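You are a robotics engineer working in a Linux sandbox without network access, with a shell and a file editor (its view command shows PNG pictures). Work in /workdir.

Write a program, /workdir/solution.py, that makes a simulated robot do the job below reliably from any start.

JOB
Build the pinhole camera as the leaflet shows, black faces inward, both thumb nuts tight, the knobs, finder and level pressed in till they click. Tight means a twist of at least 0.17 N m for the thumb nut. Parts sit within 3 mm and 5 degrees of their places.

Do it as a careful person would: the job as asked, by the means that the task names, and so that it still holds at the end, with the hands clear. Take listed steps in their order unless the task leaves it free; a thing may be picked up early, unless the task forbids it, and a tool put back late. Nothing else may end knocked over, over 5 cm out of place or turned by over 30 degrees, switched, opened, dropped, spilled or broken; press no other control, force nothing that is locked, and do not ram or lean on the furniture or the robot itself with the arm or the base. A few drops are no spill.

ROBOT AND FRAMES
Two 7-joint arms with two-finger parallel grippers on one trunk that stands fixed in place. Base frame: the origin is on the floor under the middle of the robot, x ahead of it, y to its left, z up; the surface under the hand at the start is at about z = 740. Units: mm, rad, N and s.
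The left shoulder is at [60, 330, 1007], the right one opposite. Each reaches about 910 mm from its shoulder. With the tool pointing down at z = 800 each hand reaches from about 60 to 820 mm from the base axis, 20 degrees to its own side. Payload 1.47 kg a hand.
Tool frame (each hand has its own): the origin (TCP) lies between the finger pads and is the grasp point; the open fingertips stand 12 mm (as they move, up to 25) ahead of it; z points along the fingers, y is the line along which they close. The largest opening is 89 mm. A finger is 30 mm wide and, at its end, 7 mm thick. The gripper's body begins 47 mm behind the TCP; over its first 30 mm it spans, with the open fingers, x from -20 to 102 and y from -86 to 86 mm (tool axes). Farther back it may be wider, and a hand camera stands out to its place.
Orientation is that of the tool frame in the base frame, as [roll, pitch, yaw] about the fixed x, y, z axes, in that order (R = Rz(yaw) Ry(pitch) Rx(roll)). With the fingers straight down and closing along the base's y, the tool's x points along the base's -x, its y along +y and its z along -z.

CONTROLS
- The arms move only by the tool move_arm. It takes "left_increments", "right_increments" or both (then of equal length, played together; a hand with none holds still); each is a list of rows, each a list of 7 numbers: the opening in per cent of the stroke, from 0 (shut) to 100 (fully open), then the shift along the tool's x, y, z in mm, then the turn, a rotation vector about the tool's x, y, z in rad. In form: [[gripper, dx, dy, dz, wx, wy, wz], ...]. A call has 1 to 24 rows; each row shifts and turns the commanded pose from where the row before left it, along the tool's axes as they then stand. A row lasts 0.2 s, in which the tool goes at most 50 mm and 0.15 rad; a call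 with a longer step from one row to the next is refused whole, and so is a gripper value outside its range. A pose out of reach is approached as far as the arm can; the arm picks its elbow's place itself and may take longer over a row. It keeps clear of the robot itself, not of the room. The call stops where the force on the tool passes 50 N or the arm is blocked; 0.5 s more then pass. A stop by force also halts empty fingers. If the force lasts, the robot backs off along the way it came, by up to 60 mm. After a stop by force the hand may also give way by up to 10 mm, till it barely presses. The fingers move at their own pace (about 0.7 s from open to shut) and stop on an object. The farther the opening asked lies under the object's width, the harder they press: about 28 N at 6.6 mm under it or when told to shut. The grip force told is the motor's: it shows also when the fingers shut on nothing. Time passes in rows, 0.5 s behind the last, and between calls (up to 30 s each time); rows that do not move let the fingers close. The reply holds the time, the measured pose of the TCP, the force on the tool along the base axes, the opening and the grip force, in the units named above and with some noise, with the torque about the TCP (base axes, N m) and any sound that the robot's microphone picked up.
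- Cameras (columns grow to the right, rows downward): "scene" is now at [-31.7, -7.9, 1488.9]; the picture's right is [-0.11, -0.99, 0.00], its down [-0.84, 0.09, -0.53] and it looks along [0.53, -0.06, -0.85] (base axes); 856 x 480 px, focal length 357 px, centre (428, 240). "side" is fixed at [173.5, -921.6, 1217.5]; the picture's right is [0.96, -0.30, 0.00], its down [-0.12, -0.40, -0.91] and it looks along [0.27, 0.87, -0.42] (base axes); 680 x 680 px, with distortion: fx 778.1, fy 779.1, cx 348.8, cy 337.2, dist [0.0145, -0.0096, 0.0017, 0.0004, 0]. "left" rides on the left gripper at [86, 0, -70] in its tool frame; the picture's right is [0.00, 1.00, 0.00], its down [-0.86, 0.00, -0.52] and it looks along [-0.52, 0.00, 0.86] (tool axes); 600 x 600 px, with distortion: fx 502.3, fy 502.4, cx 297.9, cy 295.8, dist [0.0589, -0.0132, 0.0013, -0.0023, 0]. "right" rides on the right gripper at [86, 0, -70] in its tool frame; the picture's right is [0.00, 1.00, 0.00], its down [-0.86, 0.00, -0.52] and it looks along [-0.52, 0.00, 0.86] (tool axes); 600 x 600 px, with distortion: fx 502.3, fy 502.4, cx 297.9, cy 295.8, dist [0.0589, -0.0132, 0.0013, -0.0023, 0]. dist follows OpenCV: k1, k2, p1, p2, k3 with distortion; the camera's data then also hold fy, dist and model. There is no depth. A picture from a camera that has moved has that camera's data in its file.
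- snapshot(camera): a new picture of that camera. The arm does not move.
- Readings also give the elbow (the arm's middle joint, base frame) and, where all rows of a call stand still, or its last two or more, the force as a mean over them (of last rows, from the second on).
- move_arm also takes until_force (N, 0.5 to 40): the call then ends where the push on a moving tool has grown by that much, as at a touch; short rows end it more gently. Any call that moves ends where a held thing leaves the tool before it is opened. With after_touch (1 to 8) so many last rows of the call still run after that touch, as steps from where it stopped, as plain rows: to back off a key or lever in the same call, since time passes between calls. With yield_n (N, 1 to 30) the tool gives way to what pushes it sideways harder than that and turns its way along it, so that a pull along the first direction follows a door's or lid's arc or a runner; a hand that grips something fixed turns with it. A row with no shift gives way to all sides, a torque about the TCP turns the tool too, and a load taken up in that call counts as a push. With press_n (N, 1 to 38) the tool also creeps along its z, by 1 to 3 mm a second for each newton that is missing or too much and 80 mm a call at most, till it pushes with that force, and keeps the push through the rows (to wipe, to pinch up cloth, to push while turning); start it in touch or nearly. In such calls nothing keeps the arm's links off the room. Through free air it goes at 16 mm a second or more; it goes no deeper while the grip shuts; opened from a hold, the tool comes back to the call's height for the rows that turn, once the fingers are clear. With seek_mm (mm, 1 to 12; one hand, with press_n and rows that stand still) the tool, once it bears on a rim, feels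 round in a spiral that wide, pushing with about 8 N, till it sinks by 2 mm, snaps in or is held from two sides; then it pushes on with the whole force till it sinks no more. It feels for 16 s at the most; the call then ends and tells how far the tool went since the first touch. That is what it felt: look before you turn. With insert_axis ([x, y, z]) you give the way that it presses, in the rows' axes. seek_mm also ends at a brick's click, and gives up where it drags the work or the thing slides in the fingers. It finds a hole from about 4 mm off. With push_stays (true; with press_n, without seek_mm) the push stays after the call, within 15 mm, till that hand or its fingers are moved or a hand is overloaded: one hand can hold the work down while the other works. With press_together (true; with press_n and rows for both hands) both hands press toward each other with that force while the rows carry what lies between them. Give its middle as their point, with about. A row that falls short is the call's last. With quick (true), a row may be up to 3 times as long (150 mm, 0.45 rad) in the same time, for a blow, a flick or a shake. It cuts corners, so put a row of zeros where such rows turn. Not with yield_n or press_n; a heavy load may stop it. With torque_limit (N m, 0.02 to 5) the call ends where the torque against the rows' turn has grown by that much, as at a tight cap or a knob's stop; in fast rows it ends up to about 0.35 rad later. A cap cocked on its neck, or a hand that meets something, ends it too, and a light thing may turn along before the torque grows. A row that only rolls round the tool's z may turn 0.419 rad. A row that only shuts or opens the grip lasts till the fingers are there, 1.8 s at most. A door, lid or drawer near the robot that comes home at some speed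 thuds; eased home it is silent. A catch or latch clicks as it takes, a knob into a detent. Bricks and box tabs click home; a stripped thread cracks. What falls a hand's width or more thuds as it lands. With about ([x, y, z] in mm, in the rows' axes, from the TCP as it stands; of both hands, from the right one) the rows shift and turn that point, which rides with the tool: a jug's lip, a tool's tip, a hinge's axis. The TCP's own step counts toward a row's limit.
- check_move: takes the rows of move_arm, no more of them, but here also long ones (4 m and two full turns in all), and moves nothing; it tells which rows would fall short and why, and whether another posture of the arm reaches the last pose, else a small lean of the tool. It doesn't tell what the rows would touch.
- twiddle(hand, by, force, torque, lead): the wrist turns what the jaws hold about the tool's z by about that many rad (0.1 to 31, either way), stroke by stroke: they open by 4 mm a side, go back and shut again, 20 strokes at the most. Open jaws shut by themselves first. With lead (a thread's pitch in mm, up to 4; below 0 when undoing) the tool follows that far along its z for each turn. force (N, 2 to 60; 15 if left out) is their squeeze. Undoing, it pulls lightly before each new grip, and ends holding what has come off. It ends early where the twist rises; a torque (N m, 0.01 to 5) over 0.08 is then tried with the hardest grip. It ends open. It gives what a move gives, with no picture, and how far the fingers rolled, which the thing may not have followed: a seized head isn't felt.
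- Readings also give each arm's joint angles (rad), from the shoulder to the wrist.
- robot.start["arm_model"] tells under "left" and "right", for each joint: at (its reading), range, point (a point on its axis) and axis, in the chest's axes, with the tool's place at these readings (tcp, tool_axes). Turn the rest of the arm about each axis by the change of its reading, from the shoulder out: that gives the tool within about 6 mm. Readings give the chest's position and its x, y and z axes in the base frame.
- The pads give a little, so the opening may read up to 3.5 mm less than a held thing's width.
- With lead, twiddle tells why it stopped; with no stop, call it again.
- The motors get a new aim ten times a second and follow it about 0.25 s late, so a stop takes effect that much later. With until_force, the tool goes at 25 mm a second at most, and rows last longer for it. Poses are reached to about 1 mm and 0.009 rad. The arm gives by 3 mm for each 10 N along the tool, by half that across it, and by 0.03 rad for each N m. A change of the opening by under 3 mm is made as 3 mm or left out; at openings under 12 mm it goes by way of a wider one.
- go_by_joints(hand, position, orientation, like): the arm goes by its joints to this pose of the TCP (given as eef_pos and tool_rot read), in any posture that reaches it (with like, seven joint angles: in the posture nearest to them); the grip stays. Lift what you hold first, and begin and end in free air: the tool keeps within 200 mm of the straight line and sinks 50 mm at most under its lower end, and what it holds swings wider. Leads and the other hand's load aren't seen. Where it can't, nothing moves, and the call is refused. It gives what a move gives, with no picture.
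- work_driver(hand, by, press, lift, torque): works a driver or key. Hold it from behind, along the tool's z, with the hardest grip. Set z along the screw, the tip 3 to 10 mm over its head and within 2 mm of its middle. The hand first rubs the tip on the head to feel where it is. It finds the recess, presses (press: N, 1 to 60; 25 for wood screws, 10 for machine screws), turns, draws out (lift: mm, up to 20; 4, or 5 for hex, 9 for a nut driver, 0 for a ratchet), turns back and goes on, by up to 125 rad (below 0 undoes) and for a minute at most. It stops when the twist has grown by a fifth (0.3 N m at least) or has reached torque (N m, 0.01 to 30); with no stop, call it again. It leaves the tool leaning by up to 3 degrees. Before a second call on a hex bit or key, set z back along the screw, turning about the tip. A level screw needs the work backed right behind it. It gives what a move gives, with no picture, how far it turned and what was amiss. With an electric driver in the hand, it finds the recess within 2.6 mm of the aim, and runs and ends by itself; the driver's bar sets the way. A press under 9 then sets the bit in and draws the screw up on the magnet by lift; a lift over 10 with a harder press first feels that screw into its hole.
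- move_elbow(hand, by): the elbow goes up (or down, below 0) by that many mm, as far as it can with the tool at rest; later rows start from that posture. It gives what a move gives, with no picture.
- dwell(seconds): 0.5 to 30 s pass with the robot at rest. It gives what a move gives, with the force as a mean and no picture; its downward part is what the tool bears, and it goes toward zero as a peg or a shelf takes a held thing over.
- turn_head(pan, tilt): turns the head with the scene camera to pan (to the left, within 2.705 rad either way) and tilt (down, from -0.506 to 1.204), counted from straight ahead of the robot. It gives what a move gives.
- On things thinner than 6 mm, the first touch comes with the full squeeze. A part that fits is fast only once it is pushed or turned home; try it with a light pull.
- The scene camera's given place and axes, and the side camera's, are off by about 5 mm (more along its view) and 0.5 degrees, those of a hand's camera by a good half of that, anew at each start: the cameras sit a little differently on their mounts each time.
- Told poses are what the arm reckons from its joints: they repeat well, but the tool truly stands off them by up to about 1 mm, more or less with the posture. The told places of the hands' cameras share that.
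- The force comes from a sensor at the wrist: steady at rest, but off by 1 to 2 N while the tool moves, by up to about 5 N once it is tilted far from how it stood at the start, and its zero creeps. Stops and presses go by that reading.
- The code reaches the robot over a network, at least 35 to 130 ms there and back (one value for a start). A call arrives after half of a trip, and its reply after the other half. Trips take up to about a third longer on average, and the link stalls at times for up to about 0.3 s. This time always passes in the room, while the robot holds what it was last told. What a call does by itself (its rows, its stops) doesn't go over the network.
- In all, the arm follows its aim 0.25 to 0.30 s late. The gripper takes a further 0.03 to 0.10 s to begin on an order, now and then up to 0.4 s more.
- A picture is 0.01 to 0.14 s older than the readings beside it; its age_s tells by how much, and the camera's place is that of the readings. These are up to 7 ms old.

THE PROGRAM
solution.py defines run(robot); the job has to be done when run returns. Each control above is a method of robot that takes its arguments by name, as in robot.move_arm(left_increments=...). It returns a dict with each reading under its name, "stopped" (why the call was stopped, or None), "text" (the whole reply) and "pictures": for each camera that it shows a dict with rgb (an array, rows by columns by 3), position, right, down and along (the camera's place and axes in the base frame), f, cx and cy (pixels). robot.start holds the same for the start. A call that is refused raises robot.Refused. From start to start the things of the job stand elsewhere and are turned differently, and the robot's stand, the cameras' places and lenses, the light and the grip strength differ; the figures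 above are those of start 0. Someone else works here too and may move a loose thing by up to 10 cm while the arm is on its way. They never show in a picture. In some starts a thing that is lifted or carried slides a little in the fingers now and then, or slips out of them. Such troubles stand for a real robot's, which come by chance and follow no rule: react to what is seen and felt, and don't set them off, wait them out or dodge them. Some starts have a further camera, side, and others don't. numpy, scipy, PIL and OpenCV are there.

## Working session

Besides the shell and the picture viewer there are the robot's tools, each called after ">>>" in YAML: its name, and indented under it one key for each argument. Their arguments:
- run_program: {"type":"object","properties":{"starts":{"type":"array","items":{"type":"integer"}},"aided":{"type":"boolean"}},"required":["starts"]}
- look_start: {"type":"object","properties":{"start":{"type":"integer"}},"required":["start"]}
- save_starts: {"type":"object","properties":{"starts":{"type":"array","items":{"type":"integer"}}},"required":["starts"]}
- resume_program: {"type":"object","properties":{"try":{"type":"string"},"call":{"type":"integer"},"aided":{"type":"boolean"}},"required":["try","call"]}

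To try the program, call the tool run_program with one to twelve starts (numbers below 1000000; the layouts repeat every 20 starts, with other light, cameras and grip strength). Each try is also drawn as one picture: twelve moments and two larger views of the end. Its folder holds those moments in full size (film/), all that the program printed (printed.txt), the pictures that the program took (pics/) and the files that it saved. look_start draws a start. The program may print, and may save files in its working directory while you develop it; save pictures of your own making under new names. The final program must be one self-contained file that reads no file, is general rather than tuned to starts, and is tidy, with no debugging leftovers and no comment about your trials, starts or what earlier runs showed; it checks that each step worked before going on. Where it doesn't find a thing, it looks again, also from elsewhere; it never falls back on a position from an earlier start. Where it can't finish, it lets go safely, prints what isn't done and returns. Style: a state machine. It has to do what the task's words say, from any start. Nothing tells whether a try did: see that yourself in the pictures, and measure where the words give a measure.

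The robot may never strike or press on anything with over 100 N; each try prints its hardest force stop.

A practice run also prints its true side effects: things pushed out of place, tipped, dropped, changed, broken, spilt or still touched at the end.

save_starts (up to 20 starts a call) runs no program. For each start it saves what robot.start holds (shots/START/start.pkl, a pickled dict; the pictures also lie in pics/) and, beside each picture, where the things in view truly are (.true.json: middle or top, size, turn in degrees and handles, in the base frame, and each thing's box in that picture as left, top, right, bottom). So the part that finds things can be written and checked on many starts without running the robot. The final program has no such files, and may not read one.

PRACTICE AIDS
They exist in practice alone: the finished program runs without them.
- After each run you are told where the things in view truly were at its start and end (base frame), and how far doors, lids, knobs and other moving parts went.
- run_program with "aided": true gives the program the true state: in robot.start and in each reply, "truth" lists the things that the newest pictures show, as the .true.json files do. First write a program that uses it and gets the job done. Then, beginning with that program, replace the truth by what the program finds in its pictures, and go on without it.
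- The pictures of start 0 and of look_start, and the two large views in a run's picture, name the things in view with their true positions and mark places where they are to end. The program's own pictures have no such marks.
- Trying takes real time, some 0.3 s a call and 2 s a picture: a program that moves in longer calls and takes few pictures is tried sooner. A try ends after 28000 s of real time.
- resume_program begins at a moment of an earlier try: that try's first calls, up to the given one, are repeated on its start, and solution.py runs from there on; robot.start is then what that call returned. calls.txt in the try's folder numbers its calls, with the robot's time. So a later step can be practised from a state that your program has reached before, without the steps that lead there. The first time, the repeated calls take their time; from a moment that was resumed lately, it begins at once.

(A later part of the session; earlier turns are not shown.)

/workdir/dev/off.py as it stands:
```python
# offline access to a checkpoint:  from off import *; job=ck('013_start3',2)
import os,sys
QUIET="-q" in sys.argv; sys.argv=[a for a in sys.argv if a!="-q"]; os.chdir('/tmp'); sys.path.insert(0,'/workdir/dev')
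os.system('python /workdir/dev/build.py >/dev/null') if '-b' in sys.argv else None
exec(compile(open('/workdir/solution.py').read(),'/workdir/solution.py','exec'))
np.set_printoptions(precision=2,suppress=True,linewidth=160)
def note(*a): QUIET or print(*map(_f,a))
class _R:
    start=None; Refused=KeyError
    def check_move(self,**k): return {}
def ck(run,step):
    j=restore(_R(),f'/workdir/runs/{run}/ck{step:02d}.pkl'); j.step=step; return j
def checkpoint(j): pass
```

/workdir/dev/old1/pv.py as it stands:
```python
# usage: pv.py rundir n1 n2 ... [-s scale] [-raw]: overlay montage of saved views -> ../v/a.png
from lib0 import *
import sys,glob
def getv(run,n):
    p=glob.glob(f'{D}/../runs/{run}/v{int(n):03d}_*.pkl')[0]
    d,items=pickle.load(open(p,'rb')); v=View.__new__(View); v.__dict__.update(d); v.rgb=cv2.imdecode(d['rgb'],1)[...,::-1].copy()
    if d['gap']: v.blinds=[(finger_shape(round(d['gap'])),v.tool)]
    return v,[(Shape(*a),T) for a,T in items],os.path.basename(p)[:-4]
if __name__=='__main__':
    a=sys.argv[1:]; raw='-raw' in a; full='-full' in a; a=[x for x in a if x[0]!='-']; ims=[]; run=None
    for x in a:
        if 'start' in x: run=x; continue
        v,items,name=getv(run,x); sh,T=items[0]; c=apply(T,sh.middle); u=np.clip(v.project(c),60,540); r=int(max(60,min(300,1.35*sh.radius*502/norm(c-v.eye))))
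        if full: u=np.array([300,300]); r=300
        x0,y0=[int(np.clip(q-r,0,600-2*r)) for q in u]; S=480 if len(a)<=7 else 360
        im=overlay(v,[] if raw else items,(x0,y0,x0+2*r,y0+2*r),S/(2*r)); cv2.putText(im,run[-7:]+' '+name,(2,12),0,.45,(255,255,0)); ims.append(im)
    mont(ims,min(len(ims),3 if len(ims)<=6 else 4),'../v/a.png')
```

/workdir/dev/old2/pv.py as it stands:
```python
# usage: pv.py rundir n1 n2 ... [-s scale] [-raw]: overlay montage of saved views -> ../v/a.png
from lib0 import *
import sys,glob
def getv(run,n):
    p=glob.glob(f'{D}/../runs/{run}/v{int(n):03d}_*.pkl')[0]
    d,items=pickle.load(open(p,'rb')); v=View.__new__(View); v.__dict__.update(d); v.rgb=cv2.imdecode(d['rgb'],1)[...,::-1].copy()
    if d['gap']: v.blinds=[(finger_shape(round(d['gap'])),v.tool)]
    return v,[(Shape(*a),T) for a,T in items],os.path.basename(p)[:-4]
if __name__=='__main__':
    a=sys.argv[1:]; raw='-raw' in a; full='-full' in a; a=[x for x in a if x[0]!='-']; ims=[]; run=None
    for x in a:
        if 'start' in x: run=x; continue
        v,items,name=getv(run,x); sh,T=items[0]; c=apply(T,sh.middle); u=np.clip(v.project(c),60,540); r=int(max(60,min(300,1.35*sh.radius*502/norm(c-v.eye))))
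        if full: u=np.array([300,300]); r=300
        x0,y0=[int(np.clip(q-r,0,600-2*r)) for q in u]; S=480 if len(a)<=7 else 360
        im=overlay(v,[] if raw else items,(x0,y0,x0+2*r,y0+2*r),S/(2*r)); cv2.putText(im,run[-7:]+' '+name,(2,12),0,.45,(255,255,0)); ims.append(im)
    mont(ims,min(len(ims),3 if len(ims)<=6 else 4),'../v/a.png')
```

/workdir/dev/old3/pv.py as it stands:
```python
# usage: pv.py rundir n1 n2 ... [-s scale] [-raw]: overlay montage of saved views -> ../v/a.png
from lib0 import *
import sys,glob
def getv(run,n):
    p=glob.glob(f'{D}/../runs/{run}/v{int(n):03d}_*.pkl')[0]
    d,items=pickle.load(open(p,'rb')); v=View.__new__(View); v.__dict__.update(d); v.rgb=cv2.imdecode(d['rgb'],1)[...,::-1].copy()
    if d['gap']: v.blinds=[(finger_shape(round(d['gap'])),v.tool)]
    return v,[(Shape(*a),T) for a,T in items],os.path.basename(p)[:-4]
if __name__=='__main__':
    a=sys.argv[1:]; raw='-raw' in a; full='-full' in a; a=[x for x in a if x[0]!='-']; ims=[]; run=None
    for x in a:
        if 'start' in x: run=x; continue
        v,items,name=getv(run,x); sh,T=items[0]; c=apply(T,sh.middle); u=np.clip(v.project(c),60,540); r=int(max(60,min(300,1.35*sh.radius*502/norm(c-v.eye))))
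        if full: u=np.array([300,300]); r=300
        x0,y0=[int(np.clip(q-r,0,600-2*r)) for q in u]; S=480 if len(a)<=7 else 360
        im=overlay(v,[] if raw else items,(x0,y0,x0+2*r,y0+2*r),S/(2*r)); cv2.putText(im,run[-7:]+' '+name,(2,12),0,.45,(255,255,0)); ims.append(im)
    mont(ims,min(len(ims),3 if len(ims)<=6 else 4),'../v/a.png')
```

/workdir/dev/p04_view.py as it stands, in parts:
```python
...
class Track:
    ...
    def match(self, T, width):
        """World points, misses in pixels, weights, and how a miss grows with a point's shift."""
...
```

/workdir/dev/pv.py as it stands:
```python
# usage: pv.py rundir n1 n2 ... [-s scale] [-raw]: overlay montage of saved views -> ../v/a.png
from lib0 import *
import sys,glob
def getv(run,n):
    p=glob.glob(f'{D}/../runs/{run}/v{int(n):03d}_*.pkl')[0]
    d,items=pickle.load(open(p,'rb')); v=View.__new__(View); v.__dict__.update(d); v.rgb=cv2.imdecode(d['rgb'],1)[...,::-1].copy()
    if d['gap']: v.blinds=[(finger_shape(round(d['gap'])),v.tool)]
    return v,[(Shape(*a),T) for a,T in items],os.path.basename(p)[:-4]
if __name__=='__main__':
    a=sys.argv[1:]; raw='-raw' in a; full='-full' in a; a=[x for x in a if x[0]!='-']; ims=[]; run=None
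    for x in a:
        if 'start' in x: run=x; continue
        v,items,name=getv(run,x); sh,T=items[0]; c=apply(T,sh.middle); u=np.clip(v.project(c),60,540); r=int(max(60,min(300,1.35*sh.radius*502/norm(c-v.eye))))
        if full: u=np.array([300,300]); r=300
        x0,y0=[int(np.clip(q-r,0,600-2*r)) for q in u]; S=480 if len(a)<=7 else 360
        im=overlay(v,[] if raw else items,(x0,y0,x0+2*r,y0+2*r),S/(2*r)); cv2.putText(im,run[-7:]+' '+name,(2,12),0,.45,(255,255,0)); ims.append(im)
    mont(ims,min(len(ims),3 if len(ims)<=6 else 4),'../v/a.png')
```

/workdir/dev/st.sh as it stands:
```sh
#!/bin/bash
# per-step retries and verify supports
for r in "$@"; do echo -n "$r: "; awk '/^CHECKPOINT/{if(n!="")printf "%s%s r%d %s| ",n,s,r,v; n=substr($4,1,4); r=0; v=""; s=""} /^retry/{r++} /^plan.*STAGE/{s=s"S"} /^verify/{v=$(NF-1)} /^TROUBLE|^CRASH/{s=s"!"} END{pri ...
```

```bash
cd /workdir/dev; cat dbg.py; ./st.sh 024_start4{0,1,2,3,4,6,7,8,9} 024_start5{0,1,2}; awk '/^CHECKPOINT.* 11 /{p=1} p' ../runs/024_start43/log.txt | cut -c1-170 | head -40; ls ../runs/024_start43 | tail -20
```

```text
# ---- development only
import pickle, time, os, traceback, re
_LOG=open('log.txt','a'); _N=[0,0,0.0]; _T0=time.time()
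def _f(a):
    if isinstance(a,(float,np.floating)): return f'{a:.2f}'
    if isinstance(a,np.ndarray): return '['+' '.join(f'{x:.1f}' for x in a.ravel())+']'
    if isinstance(a,(list,tuple)): return '('+' '.join(map(_f,a))+')'
    return str(a)
def note(*a):
    if a[0]=='==': a=a+(f'call {_N[0]} t {_N[2]:.0f} real {time.time()-_T0:.0f}',)
    print(*map(_f,a),file=_LOG,flush=True)
def show(tag,view,items,thing=None):
    if thing is not None:
        ok=items; f=ok or _JOB[0].bench.doubt; items=[(f.kind.shape,f.T)]
        note(tag,thing.kind.name,'moved' if ok else 'NOT FOUND',f.middle-thing.middle,apart(f.T,thing.T)[1]*57.3,'zz',f.T[2,2],'merit',f.merit,f.purity,f.support,f.halo)
    _N[1]+=1
    d=dict({k:v for k,v in view.__dict__.items() if k not in('tones','ridges')},blinds=[],rgb=cv2.imencode('.webp',view.rgb[...,::-1],[cv2.IMWRITE_WEBP_QUALITY,95])[1])
    d['gap']=view.blinds[0][0].boxes[3,1,1]*2-17 if view.blinds else 0
    pickle.dump((d,[((sh.solids,sh.discs,sh.lines,sh.step),T) for sh,T in items]),open(f'v{_N[1]:03d}_{tag}.pkl','wb'))
    note('pic',f'v{_N[1]:03d}_{tag}')
class _Proxy:
    def __init__(self,r): self.r=r; self.start=r.start; self.Refused=r.Refused
    def __getattr__(self,name):
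        f=getattr(self.r,name)
        def g(**k):
            _N[0]+=1
            r=f(**k)
            if 'time' in r: _N[2]=r['time']
            if r.get('stopped'): note('STOPPED',name,r['stopped'])
            for key in r:
                if 'sound' in key or 'hear' in key: note('SOUND',key,r[key])
            x={k:r[k] for k in r if not re.search("eef_pos|tool_rot|ft_force|mean force|moment|finger_gap|gripper_force|joint|elbow|chest|head pan|^time|^text|^pictures|^stopped|heard|truth",k)}
            if x and name not in("snapshot","check_move") and (name!="move_arm" or "seek_mm" in k or "torque_limit" in k): note("TEXT",x)
            return r
        return g
VERBOSE=True
def checkpoint(job):
    if _N[0]==0 and RESUME: return
    b=job.bench; _JOB[0]=job
    d=dict(things=[(t.kind.name,t.T,t.slotted) for t in b.things],clutter=[(sh.hi[0],T) for sh,T in b.clutter],table=b.table,built=b.built,slack=job.slack,
        arms=[{k:v for k,v in a.__dict__.items() if k not in('rig','chain','load')} for a in job.arms],start=_START)
    pickle.dump(d,open(f'ck{job.step:02d}.pkl','wb')); note('CHECKPOINT step',job.step,STEPS[job.step][0],'call',_N[0])
def restore(robot,path):
    d=pickle.load(open(path,'rb')); now=robot.start; robot.start=d['start']; job=Job(robot); b=job.bench
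    _START.update(d['start'])
    for n,T,s in d['things']: b.things.append(Thing(KINDS[n],T)); b.things[-1].slotted=s
    b.clutter=[(Shape([cyl(2*r,(0,100),'print')],step=30),T) for r,T in d['clutter']]; b.table=d['table']; [b.build(s) for s in d['built']]; job.surveyed=True; job.slack=d.get('slack',[]); _JOB[0]=job
    for a,x in zip(job.arms,d['arms']): a.__dict__.update(x)
    return job
_START={}; _JOB=[None]
RESUME=None
def run(robot):
    robot=_Proxy(robot)
    try:
        if RESUME:
            job=restore(robot,RESUME); job.run(job.choose)
        else:
            _START.update({k:robot.start[k] for k in robot.start.keys() if k not in('pictures','truth')})
            _START['pictures']={h:{k:(np.zeros((2,2,3),np.uint8) if k=='rgb' else robot.start['pictures'][h][k]) for k in robot.start['pictures'][h].keys()} for h in HANDS}
            _JOB[0]=job=Job(robot); job.run(job.survey)
    except Exception:
        note('CRASH',traceback.format_exc()); print('CRASH')
024_start40: roll r0 0.89| roll r0 0.84| baff r0 0.94| baff r0 0.66| film r0 0.77| spoo r0 0.74| end r0 0.75| end r0 0.83| fron r0 0.74| wind r0 0.98| pinh r0 0.67| top!!!!!!! r0 
024_start41: roll r0 0.73| roll r0 0.79| baff r0 0.60| baff r0 0.43| film r0 0.73| spoo r0 0.90| end r1 0.57| end r0 0.72| fronS r0 0.68| wind r0 0.97| pinh r0 0.51| top!!!!!!! r0 
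024_start42: roll r0 0.87| roll r0 0.77| baff r0 0.97| baff r0 0.94| film r0 0.78| spoo r0 0.75| end r0 0.78| end r0 0.66| fronS r1 0.78| wind r0 0.99| pinh r0 0.78| top!!!!!!! r0 
024_start43: roll r0 0.69| roll r0 0.75| baff r0 0.94| baff r0 0.90| film r0 0.73| spoo r0 0.86| end r0 0.80| end r0 0.58| fron r0 0.71| wind r0 0.98| pinh r0 0.63| top!!!!!!! r0 
024_start44: roll r0 0.78| roll r0 0.76| baff r0 0.44| baff!!!!!!! r0 
024_start46: roll r0 0.72| roll r0 0.71| baff r0 0.69| baff r0 0.60| film r0 0.75| spoo r0 0.73| end r0 0.81| end! r0 0.72| fronS r0 0.76| wind r0 0.98| pinh r0 0.68| top!!!!!!! r0 
024_start47: roll r0 0.71| roll!!!!!! r0 0.81| baff r0 0.46| baff r0 0.54| film r0 0.68| spoo r0 0.80| end r0 0.67| end r0 0.79| fronS r0 0.71| wind!!!!!!! r0 0.11
024_start48: roll r0 0.80| roll r0 0.74| baff r0 0.51| baff r0 0.64| film r0 0.75| spoo r0 0.88| end r0 0.71| end r0 0.74| fron!!!!!!! r0 
024_start49: roll r0 0.85| roll r1 0.87| baff r0 0.52| baff r0 0.65| film r0 0.72| spoo r0 0.73| end r0 0.79| endS! r0 0.72| fron!!!!!!! r0 
024_start50: roll r0 0.71| roll r0 0.64| baff r0 0.90| baff r0 0.89| film r0 0.79| spoo r0 0.77| end r0 0.71| end r0 0.45| fron r0 0.73| wind r0 0.98| pinh r0 0.65| top!!!!!!! r0 
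024_start51: roll r0 0.78| roll r0 0.78| baff r0 0.94| baff r0 0.94| film r0 0.77| spoo r0 0.74| end r1 0.73| end r0 0.78| fronS r1 0.71| wind!!!!!!! r84 
024_start52: roll r0 0.90| roll r0 0.91| baff r0 0.93| baff r1 0.93| film r0 0.64| spoo r0 0.90| end r0 0.73| end r0 0.79| fronS r0 0.73| wind r0 0.97| pinh r0 0.62| top!!!!!!! r0 
CHECKPOINT step 11 top plate call 347
== inspect call 347 t 486 real 1077
told apart (9.56 -4.02)
inspect top plate moved [-1.4 -1.5 0.1] 0.04 zz 1.00 merit 1.77 0.89 0.89 -0.54
pic v055_inspect
== make_plan call 352 t 496 real 1091
plan top plate  right 2.78 tip [0.0 0.0 1.5] tilts 0.03 0.00 gap 72 early 1.00
== approach call 353 t 496 real 1094
approach top plate moved [0.5 -0.5 0.1] 0.13 zz 1.00 merit 1.67 0.90 0.78 -0.47
pic v056_approach
== grip call 357 t 502 real 1102
gap 56.20 56 [1.0 -0.3 0.4]
== carry call 365 t 514 real 1118
load [-0.2 0.4 -0.4] [-0.1 -0.0] 0.73 52.69
loose [0.0 0.5 -0.9] [-0.5 0.3] 0.85 73.23
lead 20.83 needs 13.25
base [0.0 0.0 0.0] 0.00 0.00
base moved? [0.0 0.0 0.0] 0.00
base [0.0 0.0 0.0] 0.00 0.00
base moved? [0.0 0.0 0.0] 0.00
base [-0.2 0.9 -0.0] -0.04 0.06
base moved? [-0.2 0.9 -0.0] 0.06
TROUBLE carry the camera isn't made out
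== recover call 374 t 522 real 1142
STOPPED move_arm stopped in row 13 (right hand): the force on the tool changed by as much as was asked; the commanded pose now lies on the row's line, as far along as the
lowered 0.77 [-0.2 -0.6] [0.8 -0.2 1.1]
== choose call 381 t 533 real 1162
== search call 381 t 533 real 1162
base [0.1 -0.3 0.0] 0.03 0.49
base moved? [0.1 -0.3 0.0] 0.49
seek top plate [399.6 61.8 744.0] 1.00 1.92 0.96 0.96
pic v057_search
== choose call 384 t 536 real 1168
== inspect call 384 t 536 real 1168
told apart (9.67 -3.97)
inspect top plate moved [0.1 -0.6 -0.0] 0.04 zz 1.00 merit 1.87 0.96 0.91 -0.74
pic v058_inspect
== make_plan call 387 t 538 real 1176
plan top plate  right 2.99 tip [0.0 0.0 1.5] tilts 0.07 0.00 gap 72 early 1.00
== approach call 388 t 538 real 1180
v055_inspect.pkl
v056_approach.pkl
v057_search.pkl
v058_inspect.pkl
v059_approach.pkl
v060_search.pkl
v061_inspect.pkl
v062_approach.pkl
v063_search.pkl
v064_inspect.pkl
v065_approach.pkl
v066_search.pkl
v067_inspect.pkl
v068_approach.pkl
v069_search.pkl
v070_inspect.pkl
v071_approach.pkl
v072_search.pkl
v073_inspect.pkl
v074_approach.pkl
```

```bash
cd /workdir/runs; for r in 024_start*; do echo "== $r picks $(grep -c '^gap' $r/log.txt)"; awk '/^CHECKPOINT/{st=$3" "$4} /^== /{s=$2" call "$4} /left the tool|slipped|^SLID|SOUND/{print "  ",st,"|",s,"|",substr($0,1,90)}' $r/log.txt; done
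```

```text
== 024_start40 picks 14
   7 end | carry call 232 | SLID
   11 top | carry call 418 | STOPPED move_arm stopped in row 10 (right hand): the held thing left the tool; the command
   11 top | carry call 418 | SOUND heard thud
   11 top | carry call 418 | TROUBLE carry the part has slipped out of the fingers
== 024_start41 picks 13
   6 end | unjam call 210 | SLID
   8 front | carry call 299 | SLID
   11 top | grip call 383 | STOPPED move_arm stopped in row 4 (right hand): the held thing left the tool; the commande
   11 top | grip call 383 | TROUBLE grip the part has slipped out of the fingers
== 024_start42 picks 17
   3 baffle | carry call 131 | SLID
   5 spool | carry call 182 | SLID
   9 window | carry call 337 | SLID
== 024_start43 picks 18
   0 roller | carry call 69 | SLID
== 024_start44 picks 4
   2 baffle | carry call 118 | SLID
   3 baffle | carry call 145 | STOPPED move_arm stopped in row 6 (left hand): the held thing left the tool; the commanded
   3 baffle | carry call 145 | TROUBLE carry the part has slipped out of the fingers
== 024_start46 picks 19
   6 end | carry call 216 | SLID
   8 front | carry call 326 | SLID
   9 window | carry call 356 | SLID
   11 top | carry call 448 | SLID
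   11 top | carry call 487 | SLID
   11 top | grip call 518 | STOPPED move_arm stopped in row 5 (right hand): the held thing left the tool; the commande
   11 top | grip call 518 | TROUBLE grip the part has slipped out of the fingers
   11 top | grip call 547 | STOPPED move_arm stopped in row 7 (right hand): the held thing left the tool; the commande
   11 top | grip call 547 | TROUBLE grip the part has slipped out of the fingers
   11 top | carry call 571 | SLID
== 024_start47 picks 12
   1 roller | carry call 84 | STOPPED move_arm stopped in row 10 (right hand): the held thing left the tool; the command
   1 roller | carry call 84 | SOUND heard thud
   1 roller | carry call 84 | TROUBLE carry the part has slipped out of the fingers
== 024_start48 picks 8
== 024_start49 picks 9
== 024_start50 picks 17
   11 top | carry call 347 | STOPPED move_arm stopped in row 6 (right hand): the held thing left the tool; the commande
   11 top | carry call 347 | TROUBLE carry the part has slipped out of the fingers
   11 top | recover call 442 | STOPPED move_arm stopped in row 11 (left hand): the held thing left the tool; the commande
   11 top | recover call 442 | SOUND heard thud
   11 top | recover call 442 | TROUBLE recover the part has slipped out of the fingers
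== 024_start51 picks 17
   9 window | carry call 336 | SLID
   9 window | carry call 409 | SLID
   9 window | carry call 487 | SLID
   9 window | carry call 564 | SLID
   9 window | carry call 638 | SLID
   9 window | carry call 711 | SLID
   9 window | carry call 786 | SLID
== 024_start52 picks 19
   4 film | carry call 153 | SLID
   5 spool | carry call 180 | SLID
```

```bash
cd /workdir/runs; for r in 024_start*; do echo "== $r"; awk '/^CHECKPOINT/{st=$3" "$4} /^plan/{pl=$0; sub(/.*tip/,"tip",pl); sub(/gap.*/,"",pl)} /^loose/{l=$0} /^SLID/{print "  ",st,"|",l,"|",pl}' $r/log.txt | cut -c1-150; done
```

```text
== 024_start40
   7 end | loose [-0.0 0.1 3.5] [0.1 -1.2] 0.87 65.89 | tip [0.0 0.0 51.5] tilts 0.15 0.00 
== 024_start41
   6 end | loose [0.1 -0.0 2.4] [-0.0 0.1] 0.68 82.43 | tip [0.0 0.0 51.5] tilts 0.18 0.00 
   8 front | loose [1.1 0.1 -1.4] [0.6 1.0] 0.71 80.72 | tip [0.0 0.0 49.0] tilts 0.14 0.00 
== 024_start42
   3 baffle | loose [2.2 0.3 2.4] [0.1 -3.2] 0.84 17.97 | tip [0.0 0.0 47.5] tilts 0.00 0.00 
   5 spool | loose [1.2 0.2 -1.7] [0.1 -1.0] 0.73 42.65 | tip [3.1 0.0 53.4] tilts 15.00 15.00 
   9 window | loose [-0.3 0.4 3.3] [0.2 -0.4] 0.94 51.78 | tip [0.0 0.0 49.0] tilts 0.17 0.00 
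== 024_start43
   0 roller | loose [-0.9 0.3 -0.8] [-0.1 1.9] 0.87 14.99 | tip [0.0 0.0 43.0] tilts 0.00 0.00 
== 024_start44
   2 baffle | loose [2.8 -0.2 -1.6] [-0.5 -3.9] 0.90 23.70 | tip [0.0 1.0 54.6] tilts 15.00 15.00 
== 024_start46
   6 end | loose [0.6 0.2 5.8] [0.0 -1.8] 0.90 75.29 | tip [0.0 0.0 51.5] tilts 0.33 0.00 
   8 front | loose [0.6 -0.2 5.3] [-0.1 0.2] 0.70 78.12 | tip [0.0 0.0 49.0] tilts 0.31 0.00 
   9 window | loose [0.2 -0.1 2.0] [-0.2 0.3] 0.96 44.92 | tip [0.0 0.0 49.0] tilts 0.24 0.00 
   11 top | loose [0.9 0.1 -1.4] [-1.3 0.5] 0.87 78.01 | tip [0.0 0.0 1.5] tilts 0.15 0.00 
   11 top | loose [0.6 0.1 -1.5] [-1.1 0.5] 0.86 76.67 | tip [0.0 0.0 1.5] tilts 0.12 0.00 
   11 top | loose [1.2 0.2 -1.4] [-0.2 0.8] 0.86 77.08 | tip [0.0 0.0 1.5] tilts 0.13 0.00 
== 024_start47
== 024_start48
== 024_start49
== 024_start50
== 024_start51
   9 window | loose [-0.0 0.8 -1.2] [-2.6 -0.1] 0.94 48.71 | tip [0.0 0.0 49.0] tilts 0.21 0.00 
   9 window | loose [0.2 0.8 -1.3] [-2.7 0.2] 0.93 48.69 | tip [0.0 0.0 49.0] tilts 0.23 0.00 
   9 window | loose [0.4 0.8 -1.2] [-2.6 0.1] 0.94 49.89 | tip [0.0 0.0 49.0] tilts 0.22 0.00 
   9 window | loose [0.1 0.8 -1.2] [-2.6 0.1] 0.94 49.60 | tip [0.0 0.0 49.0] tilts 0.21 0.00 
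   9 window | loose [-0.2 0.8 -1.2] [-2.6 0.1] 0.93 48.01 | tip [0.0 0.0 49.0] tilts 0.20 0.00 
   9 window | loose [0.2 0.8 -1.2] [-2.6 0.2] 0.94 49.63 | tip [0.0 0.0 49.0] tilts 0.20 0.00 
   9 window | loose [0.3 0.8 -1.3] [-2.6 0.1] 0.93 49.26 | tip [0.0 0.0 49.0] tilts 0.12 0.00 
== 024_start52
   4 film | loose [1.1 0.4 -1.6] [-0.1 -0.8] 0.67 31.15 | tip [-7.0 0.0 44.0] tilts 0.27 0.00 
   5 spool | loose [1.5 0.1 -1.8] [0.2 -0.4] 0.73 27.58 | tip [3.1 0.0 53.4] tilts 15.00 15.00 
```

```bash
cd /workdir/dev; export OMP_NUM_THREADS=1; for r in 40 41 46 50; do echo $r; awk '/^CHECKPOINT.* 11 /{p=1} p&&/^pic|TROUBLE|^seek/' ../runs/024_start$r/log.txt | cut -c1-70 | tr '\n' '|' | cut -c1-900; echo; done; ls ../runs/024_start41
```

```text
40
pic v054_inspect|pic v055_approach|TROUBLE carry the camera isn't made out|seek top plate [679.7 -440.2 744.0] 1.00 1.81 0.93 0.88|pic v056_search|pic v057_inspect|pic v058_approach|TROUBLE carry the camera isn't made out|seek top plate [679.3 -439.5 744.0] 1.00 1.80 0.94 0.86|pic v059_search|pic v060_inspect|pic v061_approach|TROUBLE carry the part has slipped out of the fingers|seek top plate [564.7 -253.9 744.0] 1.00 1.53 0.97 0.56|pic v062_search|pic v063_inspect|TROUBLE make_plan no way to take the top plate|pic v064_inspect|TROUBLE make_plan no way to take the top plate|pic v065_inspect|TROUBLE make_plan no way to take the top plate|pic v066_inspect|TROUBLE make_plan no way to take the top plate|

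41
pic v063_inspect|pic v064_approach|TROUBLE grip the part has slipped out of the fingers|seek top plate [520.9 -172.3 762.0] 1.00 1.40 0.92 0.47|pic v065_search|pic v066_inspect|pic v067_inspect|TROUBLE make_plan no way to take the top plate|pic v068_inspect|TROUBLE make_plan no way to take the top plate|pic v069_inspect|TROUBLE make_plan no way to take the top plate|pic v070_inspect|TROUBLE make_plan no way to take the top plate|pic v071_inspect|TROUBLE make_plan no way to take the top plate|pic v072_inspect|TROUBLE make_plan no way to take the top plate|

46
pic v062_inspect|pic v063_approach|TROUBLE carry the camera isn't made out|seek top plate [679.0 -359.1 744.0] 1.00 1.82 0.94 0.88|pic v064_search|pic v065_inspect|pic v066_approach|pic v067_slid|pic v068_slid2|TROUBLE carry the camera isn't made out|seek top plate [678.3 -359.2 744.0] 1.00 1.83 0.95 0.89|pic v069_search|pic v070_inspect|pic v071_approach|pic v072_slid|pic v073_slid2|TROUBLE carry the camera isn't made out|seek top plate [679.4 -359.5 744.0] 1.00 1.83 0.95 0.88|pic v074_search|pic v075_inspect|pic v076_approach|TROUBLE grip the part has slipped out of the fingers|seek top plate [679.4 -358.9 744.0] 1.00 1.85 0.96 0.88|pic v077_search|pic v078_inspect|pic v079_approach|TROUBLE approach the top plate isn't seen before the fingers|pic v080_inspect|pic v081_approach|TROUBLE grip the part has slipped out of the fingers|seek top plate [646.8 -403.3 744.0] 1.00 1.83 0.95 0.88|p

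50
pic v058_inspect|pic v059_approach|TROUBLE carry the part has slipped out of the fingers|seek top plate [543.8 -137.5 762.0] -1.00 1.37 0.93 0.44|pic v060_search|pic v061_inspect|pic v062_approach|TROUBLE carry the camera isn't made out|seek top plate [600.7 101.5 744.0] 1.00 1.89 0.96 0.93|pic v063_search|pic v064_inspect|pic v065_approach|TROUBLE carry the camera isn't made out|seek top plate [600.7 99.3 744.0] 1.00 1.89 0.95 0.93|pic v066_search|pic v067_inspect|pic v068_approach|TROUBLE carry the camera isn't made out|TROUBLE recover the part has slipped out of the fingers|seek top plate [620.8 107.4 744.0] 1.00 1.92 0.95 0.96|pic v069_search|pic v070_inspect|pic v071_approach|TROUBLE carry the camera isn't made out|seek top plate [599.6 102.7 744.0] 1.00 1.87 0.95 0.92|pic v072_search|pic v073_inspect|pic v074_approach|TROUBLE carry the camera isn't made out|

calls.txt
ck00.pkl
ck01.pkl
ck02.pkl
ck03.pkl
ck04.pkl
ck05.pkl
ck06.pkl
ck07.pkl
ck08.pkl
ck09.pkl
ck10.pkl
ck11.pkl
film
film.png
log.txt
pics
printed.txt
solution.py
v001_approach.pkl
v002_sight.pkl
v003_sight.pkl
v004_verify.pkl
v005_approach.pkl
v006_sight.pkl
v007_sight.pkl
v008_verify.pkl
v009_approach.pkl
v010_sight.pkl
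v011_sight.pkl
v012_verify.pkl
v013_approach.pkl
v014_sight.pkl
v015_sight.pkl
v016_verify.pkl
v017_inspect.pkl
v018_approach.pkl
v019_slid.pkl
v020_slid2.pkl
v021_sight.pkl
v022_sight.pkl
v023_verify.pkl
v024_approach.pkl
v025_sight.pkl
v026_sight.pkl
v027_verify.pkl
v028_inspect.pkl
v029_approach.pkl
v030_sight.pkl
v031_sight.pkl
v032_slid.pkl
v033_slid2.pkl
v034_sight.pkl
v035_verify.pkl
v036_inspect.pkl
v037_approach.pkl
v038_sight.pkl
v039_sight.pkl
v040_verify.pkl
v041_inspect.pkl
v042_inspect.pkl
v043_approach.pkl
v044_sight.pkl
v045_inspect.pkl
v046_inspect.pkl
v047_approach.pkl
v048_slid.pkl
v049_slid2.pkl
v050_sight.pkl
v051_sight.pkl
v052_verify.pkl
v053_inspect.pkl
v054_inspect.pkl
v055_approach.pkl
v056_sight.pkl
v057_sight.pkl
v058_verify.pkl
v059_approach.pkl
v060_sight.pkl
v061_sight.pkl
v062_verify.pkl
v063_inspect.pkl
v064_approach.pkl
v065_search.pkl
v066_inspect.pkl
v067_inspect.pkl
v068_inspect.pkl
v069_inspect.pkl
v070_inspect.pkl
v071_inspect.pkl
v072_inspect.pkl
```

```bash
cd /workdir/dev; export OMP_NUM_THREADS=1; python pv.py 024_start40 63 024_start41 66 024_start50 61 024_start46 79 024_start46 67 024_start44 $(ls ../runs/024_start44 | grep inspect | tail -1 | cut -c2-4) -full
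```

```text
(no output)
```

View /workdir/v/a.png

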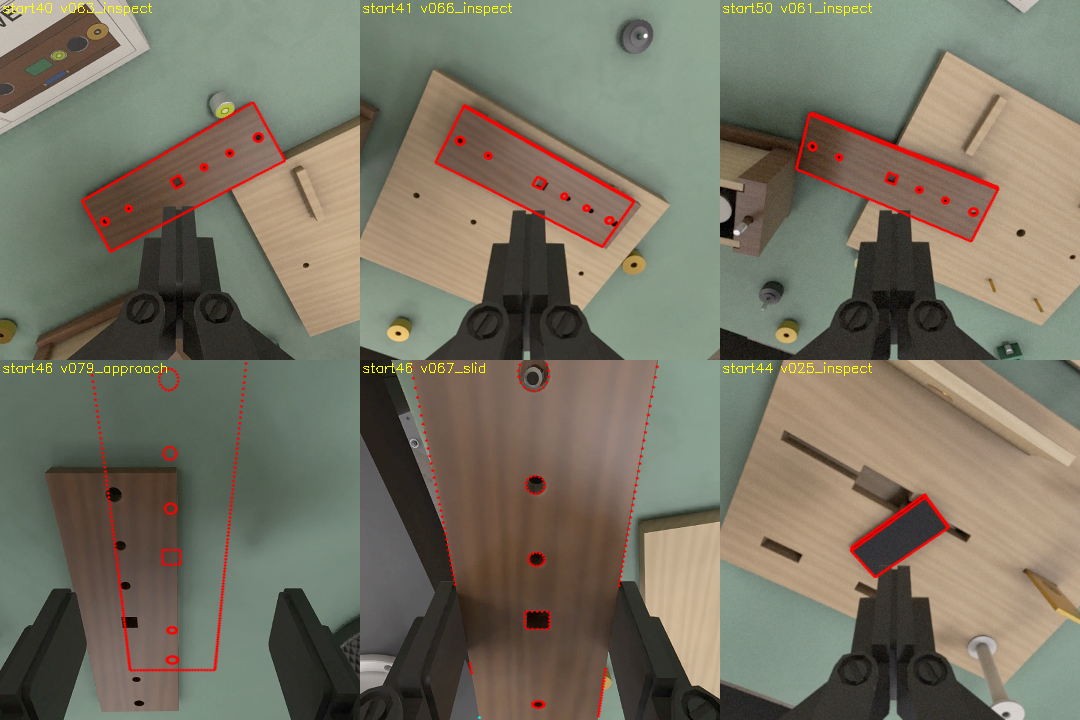

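```bash
cd /workdir/dev; export OMP_NUM_THREADS=1; awk '/^CHECKPOINT.* 9 /{p=1} p' ../runs/024_start51/log.txt | cut -c1-130 | head -42; echo; awk '/^CHECKPOINT.* 9 /{p=1} p' ../runs/024_start47/log.txt | cut -c1-130 | head -48
```

```text
CHECKPOINT step 9 window panel call 322
== inspect call 322 t 463 real 1064
inspect window panel moved [-1.3 -0.3 0.0] 0.22 zz 1.00 merit 1.65 0.82 0.83 -0.91
pic v049_inspect
== make_plan call 325 t 468 real 1072
plan window panel  left 1.72 tip [0.0 0.0 49.0] tilts 0.21 0.00 gap 22 early 0.00
== approach call 326 t 468 real 1074
approach window panel moved [0.1 -0.0 0.0] 0.01 zz 1.00 merit 1.80 1.00 0.96 -0.15
pic v050_approach
== grip call 330 t 474 real 1083
gap 5.90 6 [-0.1 -0.1 -0.3]
== carry call 336 t 483 real 1095
load [-0.1 0.3 -0.1] [0.0 -0.0] 0.87 37.45
loose [-0.0 0.8 -1.2] [-2.6 -0.1] 0.94 48.71
lead 11.08 needs 4.13
pic v051_slid
load [0.0 0.0 -0.0] [-0.0 -0.0] 0.95 43.28
load [-0.0 -0.0 -0.0] [0.0 -0.0] 0.95 49.37
lead 5.43 needs 4.38
pic v052_slid2
SLID
base [0.4 0.1 0.0] 0.12 0.49
base moved? [0.4 0.1 0.0] 0.49
host [0.1 -0.2 0.0] 0.02 0.60
pic v053_sight
== align call 343 t 492 real 1116
load [-0.0 -0.0 -0.0] [-0.0 -0.0] 0.94 48.89
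base [0.1 -0.2 0.0] 0.09 0.43
base moved? [0.1 -0.2 0.0] 0.43
host [0.1 -0.2 0.0] -0.04 0.53
pic v054_sight
aligned [-0.2 0.5] [0.1 0.2 0.1]
== insert call 347 t 496 real 1126
STOPPED move_arm stopped in row 7 (left hand): the force on the tool changed by as much as was asked; the commanded pose now lies 
lowered 70.85 [-1.5 1.8] [0.1 0.0 0.4]
== unjam call 348 t 498 real 1131
load [0.0 0.1 -0.0] [-0.1 0.0] 0.94 48.74
loose [0.2 0.1 -0.2] [-0.0 0.5] 0.96 50.82
lead 2.08 needs 12.14
base [0.3 0.2 0.0] 0.04 0.46
base moved? [0.3 0.2 0.0] 0.46
host [0.1 -0.2 0.0] -0.04 0.61

CHECKPOINT step 9 window panel call 414
== inspect call 414 t 566 real 1264
told apart (59.96 0.00)
inspect window panel moved [-0.6 -0.1 0.0] 0.15 zz 1.00 merit 1.65 0.81 0.85 -1.01
pic v071_inspect
== make_plan call 420 t 578 real 1281
plan window panel  left 1.73 tip [0.0 0.0 49.0] tilts 0.15 0.00 gap 22 early 0.00
== approach call 421 t 578 real 1284
approach window panel moved [-0.1 -0.3 0.0] 0.01 zz 1.00 merit 0.97 0.00 0.97 -0.77
pic v072_approach
== grip call 425 t 583 real 1292
gap 6.10 6 [-0.3 -0.4 0.2]
== carry call 431 t 592 real 1304
load [0.0 0.2 -0.1] [-0.2 -0.0] 0.94 48.28
loose [0.1 0.2 -0.9] [-0.1 -0.1] 0.95 50.40
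lead 2.05 needs 12.47
base [0.4 -0.3 0.0] -0.59 0.38
base moved? [0.4 -0.3 0.0] 0.38
host [0.2 -0.1 0.0] 0.03 0.47
pic v073_sight
== align call 434 t 596 real 1318
load [0.0 -0.0 -0.0] [-0.0 -0.0] 0.95 48.34
base [0.3 0.1 0.0] 0.06 0.35
base moved? [0.3 0.1 0.0] 0.35
host [0.2 -0.1 0.0] 0.08 0.46
pic v074_sight
aligned [0.1 -0.2] [-0.0 -0.1 -0.2]
== insert call 438 t 603 real 1332
lowered 0.13 [-0.1 -0.6] [-2.4 -0.9 4.7]
== release call 440 t 610 real 1352
== verify call 443 t 613 real 1359
base [-0.1 0.1 0.0] 0.01 0.38
base moved? [104.0 -38.8 -0.0] 0.55
verify [-0.3 0.0 0.4] [-0.0 -0.1 0.1] 0.29 -0.34
pic v075_verify
base [0.1 0.5 -0.0] 0.27 0.07
base moved? [-104.8 39.0 0.0] 0.44
verify [0.0 -0.0 0.3] [0.0 -0.0 0.1] 0.09 -13.90
pic v076_verify
== press call 447 t 619 real 1374
STOPPED move_arm stopped in row 10 (left hand): the force on the tool changed by as much as was asked; the commanded pose now lies
touch -0.03
pressed -0.13 [-2.3 0.0 7.6]
== verify call 453 t 630 real 1395
base [-0.0 0.0 0.0] -0.39 0.12
base moved? [-104.4 39.0 0.0] 0.38
verify [-0.2 0.4 1.7] [0.1 -0.2 -0.0] 0.18 -7.46
pic v077_verify
```

```bash
cd /workdir/dev; export OMP_NUM_THREADS=1; python pv.py 024_start51 51 52 54 024_start47 73 75 76 -full
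```

```text
(no output)
```

View /workdir/v/a.png

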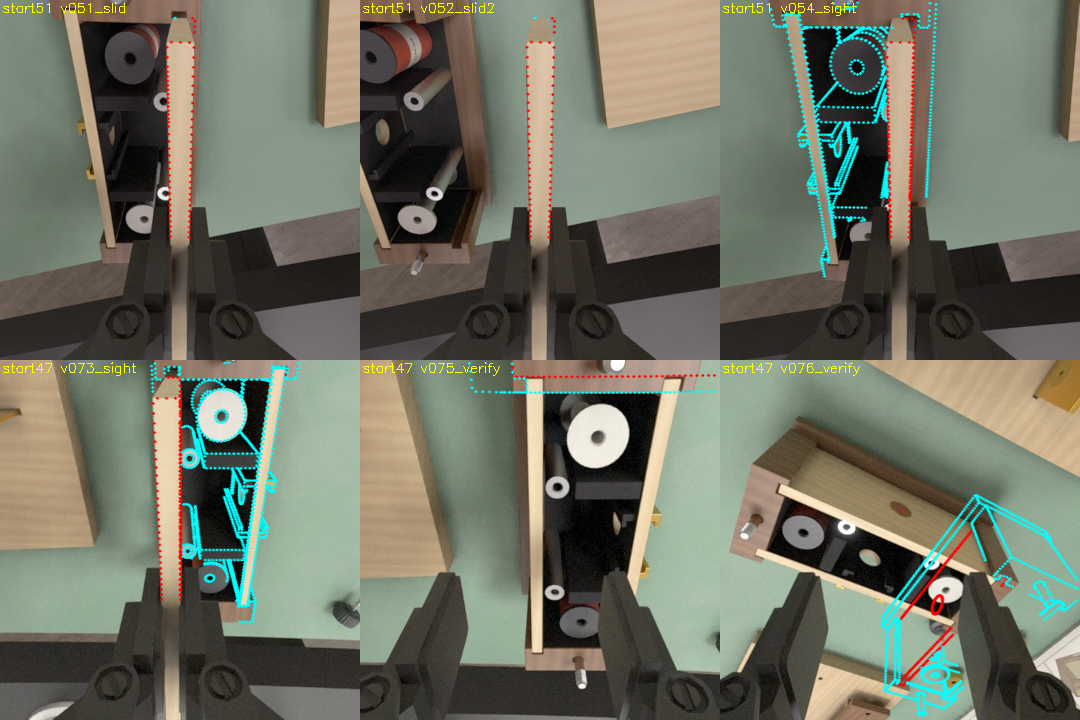

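```bash
cd /workdir/dev; cat > /tmp/s1.py <<'E'
import re,glob,numpy as np,collections
rows=[]
for f in sorted(glob.glob('/workdir/runs/024_start*/log.txt')):
    st=f.split('start')[1][:2]; first=False
    for l in open(f):
        m=re.match(r'plan (.*?) (STAGE)? (left|right)',l)
        if m: kind,hand=m[1],m[3]; first=True
        if l.startswith('loose') and first:
            v=[float(x) for x in re.findall(r'-?\d+\.\d+',l)]; rows.append((st,hand,kind,v)); first=False
by=collections.defaultdict(list); bk=collections.defaultdict(list)
for st,h,k,v in rows: by[st,h].append(v[2]); bk[k].append(v[:5])
for k in by: print(k,np.median(by[k]).round(1),by[k])
for k in bk: a=np.array(bk[k]); print(k,len(a),np.median(a,0).round(2),(np.median(abs(a-np.median(a,0)),0)*1.5).round(2))
E
python /tmp/s1.py; cat /tmp/k12.py; sed -n 1,222p p02_shape.py | grep -n "def \|^class" 
```

```text
('40', 'right') -0.1 [-0.3, -0.1, -0.4, -0.1, 3.5, -0.2, -0.1]
('40', 'left') -0.4 [0.0, -0.4, -0.7, -0.4, -0.8, -0.3]
('41', 'right') -0.2 [-0.2, -0.1, -0.4]
('41', 'left') -0.4 [-0.4, -0.1, -1.5, -1.1, -0.2, -1.0, -1.4, -0.4, 0.0]
('42', 'right') -0.1 [-0.2, -0.5, -0.0, -0.0]
('42', 'left') -0.6 [-0.2, 2.4, -0.7, -1.7, -0.3, -0.5, -0.6, 3.3, -0.6, -0.7, -0.7, -0.5, -0.8]
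('43', 'right') -0.8 [-0.8, -0.1, -0.5, -0.9, -0.7, -0.8, -0.9, -0.9, -0.6, -0.8]
('43', 'left') -0.6 [-0.3, -1.0, -1.5, -0.6, -0.4, -0.5, -1.0, -0.3]
('44', 'right') -0.4 [-0.3, -0.4, -1.6]
('46', 'right') -0.7 [-0.5, -0.7, -0.2, -0.4, -0.7, -1.2, 5.8, -0.8, -1.4, -1.5, -1.4]
('46', 'left') 0.0 [-0.0, 0.0, 5.3, 2.0, -0.3]
('47', 'right') -0.4 [-0.4, -0.3, -0.4, 0.0, -0.6]
('47', 'left') -0.2 [-0.1, -0.2, 0.8, -1.5, -0.1, -0.9]
('48', 'right') -0.4 [-0.4, -0.3]
('48', 'left') 0.0 [0.2, -0.1, -0.2, -0.7, 0.1, 0.2]
('49', 'right') -0.4 [-0.5, -0.7, -0.2, -0.2, -0.1, -0.9, -0.6, -0.3]
('50', 'right') -0.3 [-0.3, -0.1, -0.6]
('50', 'left') -0.5 [-0.3, -1.1, -0.5, -0.7, 0.1, -0.3, -0.6, -0.8, -0.0, -0.5, -0.4, -0.5, -0.6]
('51', 'right') -0.4 [-0.4, -0.3, -0.5, -0.3]
('51', 'left') -1.2 [-0.2, -0.1, -0.7, -1.1, -0.4, -0.9, -1.2, -1.3, -1.2, -1.2, -1.2, -1.2, -1.3]
('52', 'right') -0.4 [-0.3, -0.4, -0.6]
('52', 'left') -0.5 [-0.7, -0.5, -1.6, -1.8, -0.3, -0.5, -0.4, -0.7, -0.8, -0.1, -0.4, -0.5, -0.3, -0.3, -0.4, -0.5]
roller 24 [-0.3   0.   -0.3   0.05  0.2 ] [0.3  0.15 0.15 0.08 0.15]
baffle 23 [ 0.3  0.2 -0.2  0.  -0.6] [0.3  0.3  0.15 0.15 0.45]
film roll 11 [ 0.3  0.1 -0.7 -0.1 -0.3] [0.9  0.   0.75 0.3  0.6 ]
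spool 11 [ 0.4  0.2 -1.1  0.1 -0.1] [0.6  0.15 0.6  0.6  0.15]
end block 22 [-0.15  0.1  -0.3   0.1   0.  ] [0.3  0.3  0.3  0.08 0.38]
front panel 15 [ 0.3  0.1 -0.5 -0.1  0.1] [0.45 0.15 0.3  0.3  0.15]
window panel 15 [ 0.2  0.8 -1.  -2.2  0.1] [0.15 0.   0.3  0.75 0.15]
pinhole plate 7 [ 0.   0.1 -0.3  0.4 -0.2] [0.3  0.45 0.3  1.05 0.6 ]
top plate 30 [ 0.1   0.15 -0.6  -0.3   0.3 ] [0.3  0.22 0.3  0.3  0.15]
import sys; sys.path.insert(0,'/workdir/dev')
from off import *
import glob
def gv(p):
    d,items=pickle.load(open(p,'rb')); d.pop('_tones',0)
    v=View.__new__(View); v.__dict__.update(d); v.rgb=cv2.imdecode(d['rgb'],1)[...,::-1].copy(); v.blinds=[(finger_shape(round(d['gap'])),v.tool)]
    return v,items
for run in sys.argv[1:]:
    step=14; first=False
    for l in open(f'/workdir/runs/{run}/log.txt'):
        if l.startswith('CHECKPOINT'): step=int(l.split()[2])
        if l.startswith('gap'): first=True
        if l.startswith('pic') and first and ('slid' in l or 'sight' in l):
            first=False; v,it=gv(f'/workdir/runs/{run}/{l.split()[1]}.pkl')
            try: j=ck(run,step)
            except FileNotFoundError: j=ck('018_start5',14)
            arm=j.arms[0]; H=inv(v.tool)@it['slid' in l][1]; arm.load=(j.kind.shape,H)
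            if 'sight' in l and len(it)>1: j.bench.base.T=it[1][1]
            held, slid = (j.fit_load(arm, v, H, loose) for loose in (False, True)); m=j.has_slid(arm,v,held,slid); D=slid[0]@inv(held[0])
            print(run,l.split()[1],j.kind.name,'ev %.1f %.1f'%(held[1],slid[1]),'gone %.1f'%gone(j.kind.shape,held[0],slid[0]),np.round(rotvec(D)[:2]*57.3,1),'SLID'*int(m))
8:def box(x, y, z, paint):
14:def cyl(diameter, z, paint, at=(0.0, 0.0)):
19:def segment(a, b, step):
26:def circle(centre, radius, step, axis=2):
35:class Shape:
42:    def __init__(self, solids, discs=(), lines=(), step=2.5):
62:    def _solid_edges(self):
77:    def _real(self, P, D, n1, n2, paint):
85:    def skin(self):
97:    def centroid(self):
100:    def _faces(self, step):
101:        def cells(lo, hi):
123:    def placed(self, T):
136:    def lowest(self, R):
144:    def paint_at(self, P):
153:    def edges(self, eye):
172:    def cast(self, eye, rays, grow=0.0):
200:    def distance(self, P):
212:def gone(shape, A, B):
217:def joined(solids):
```

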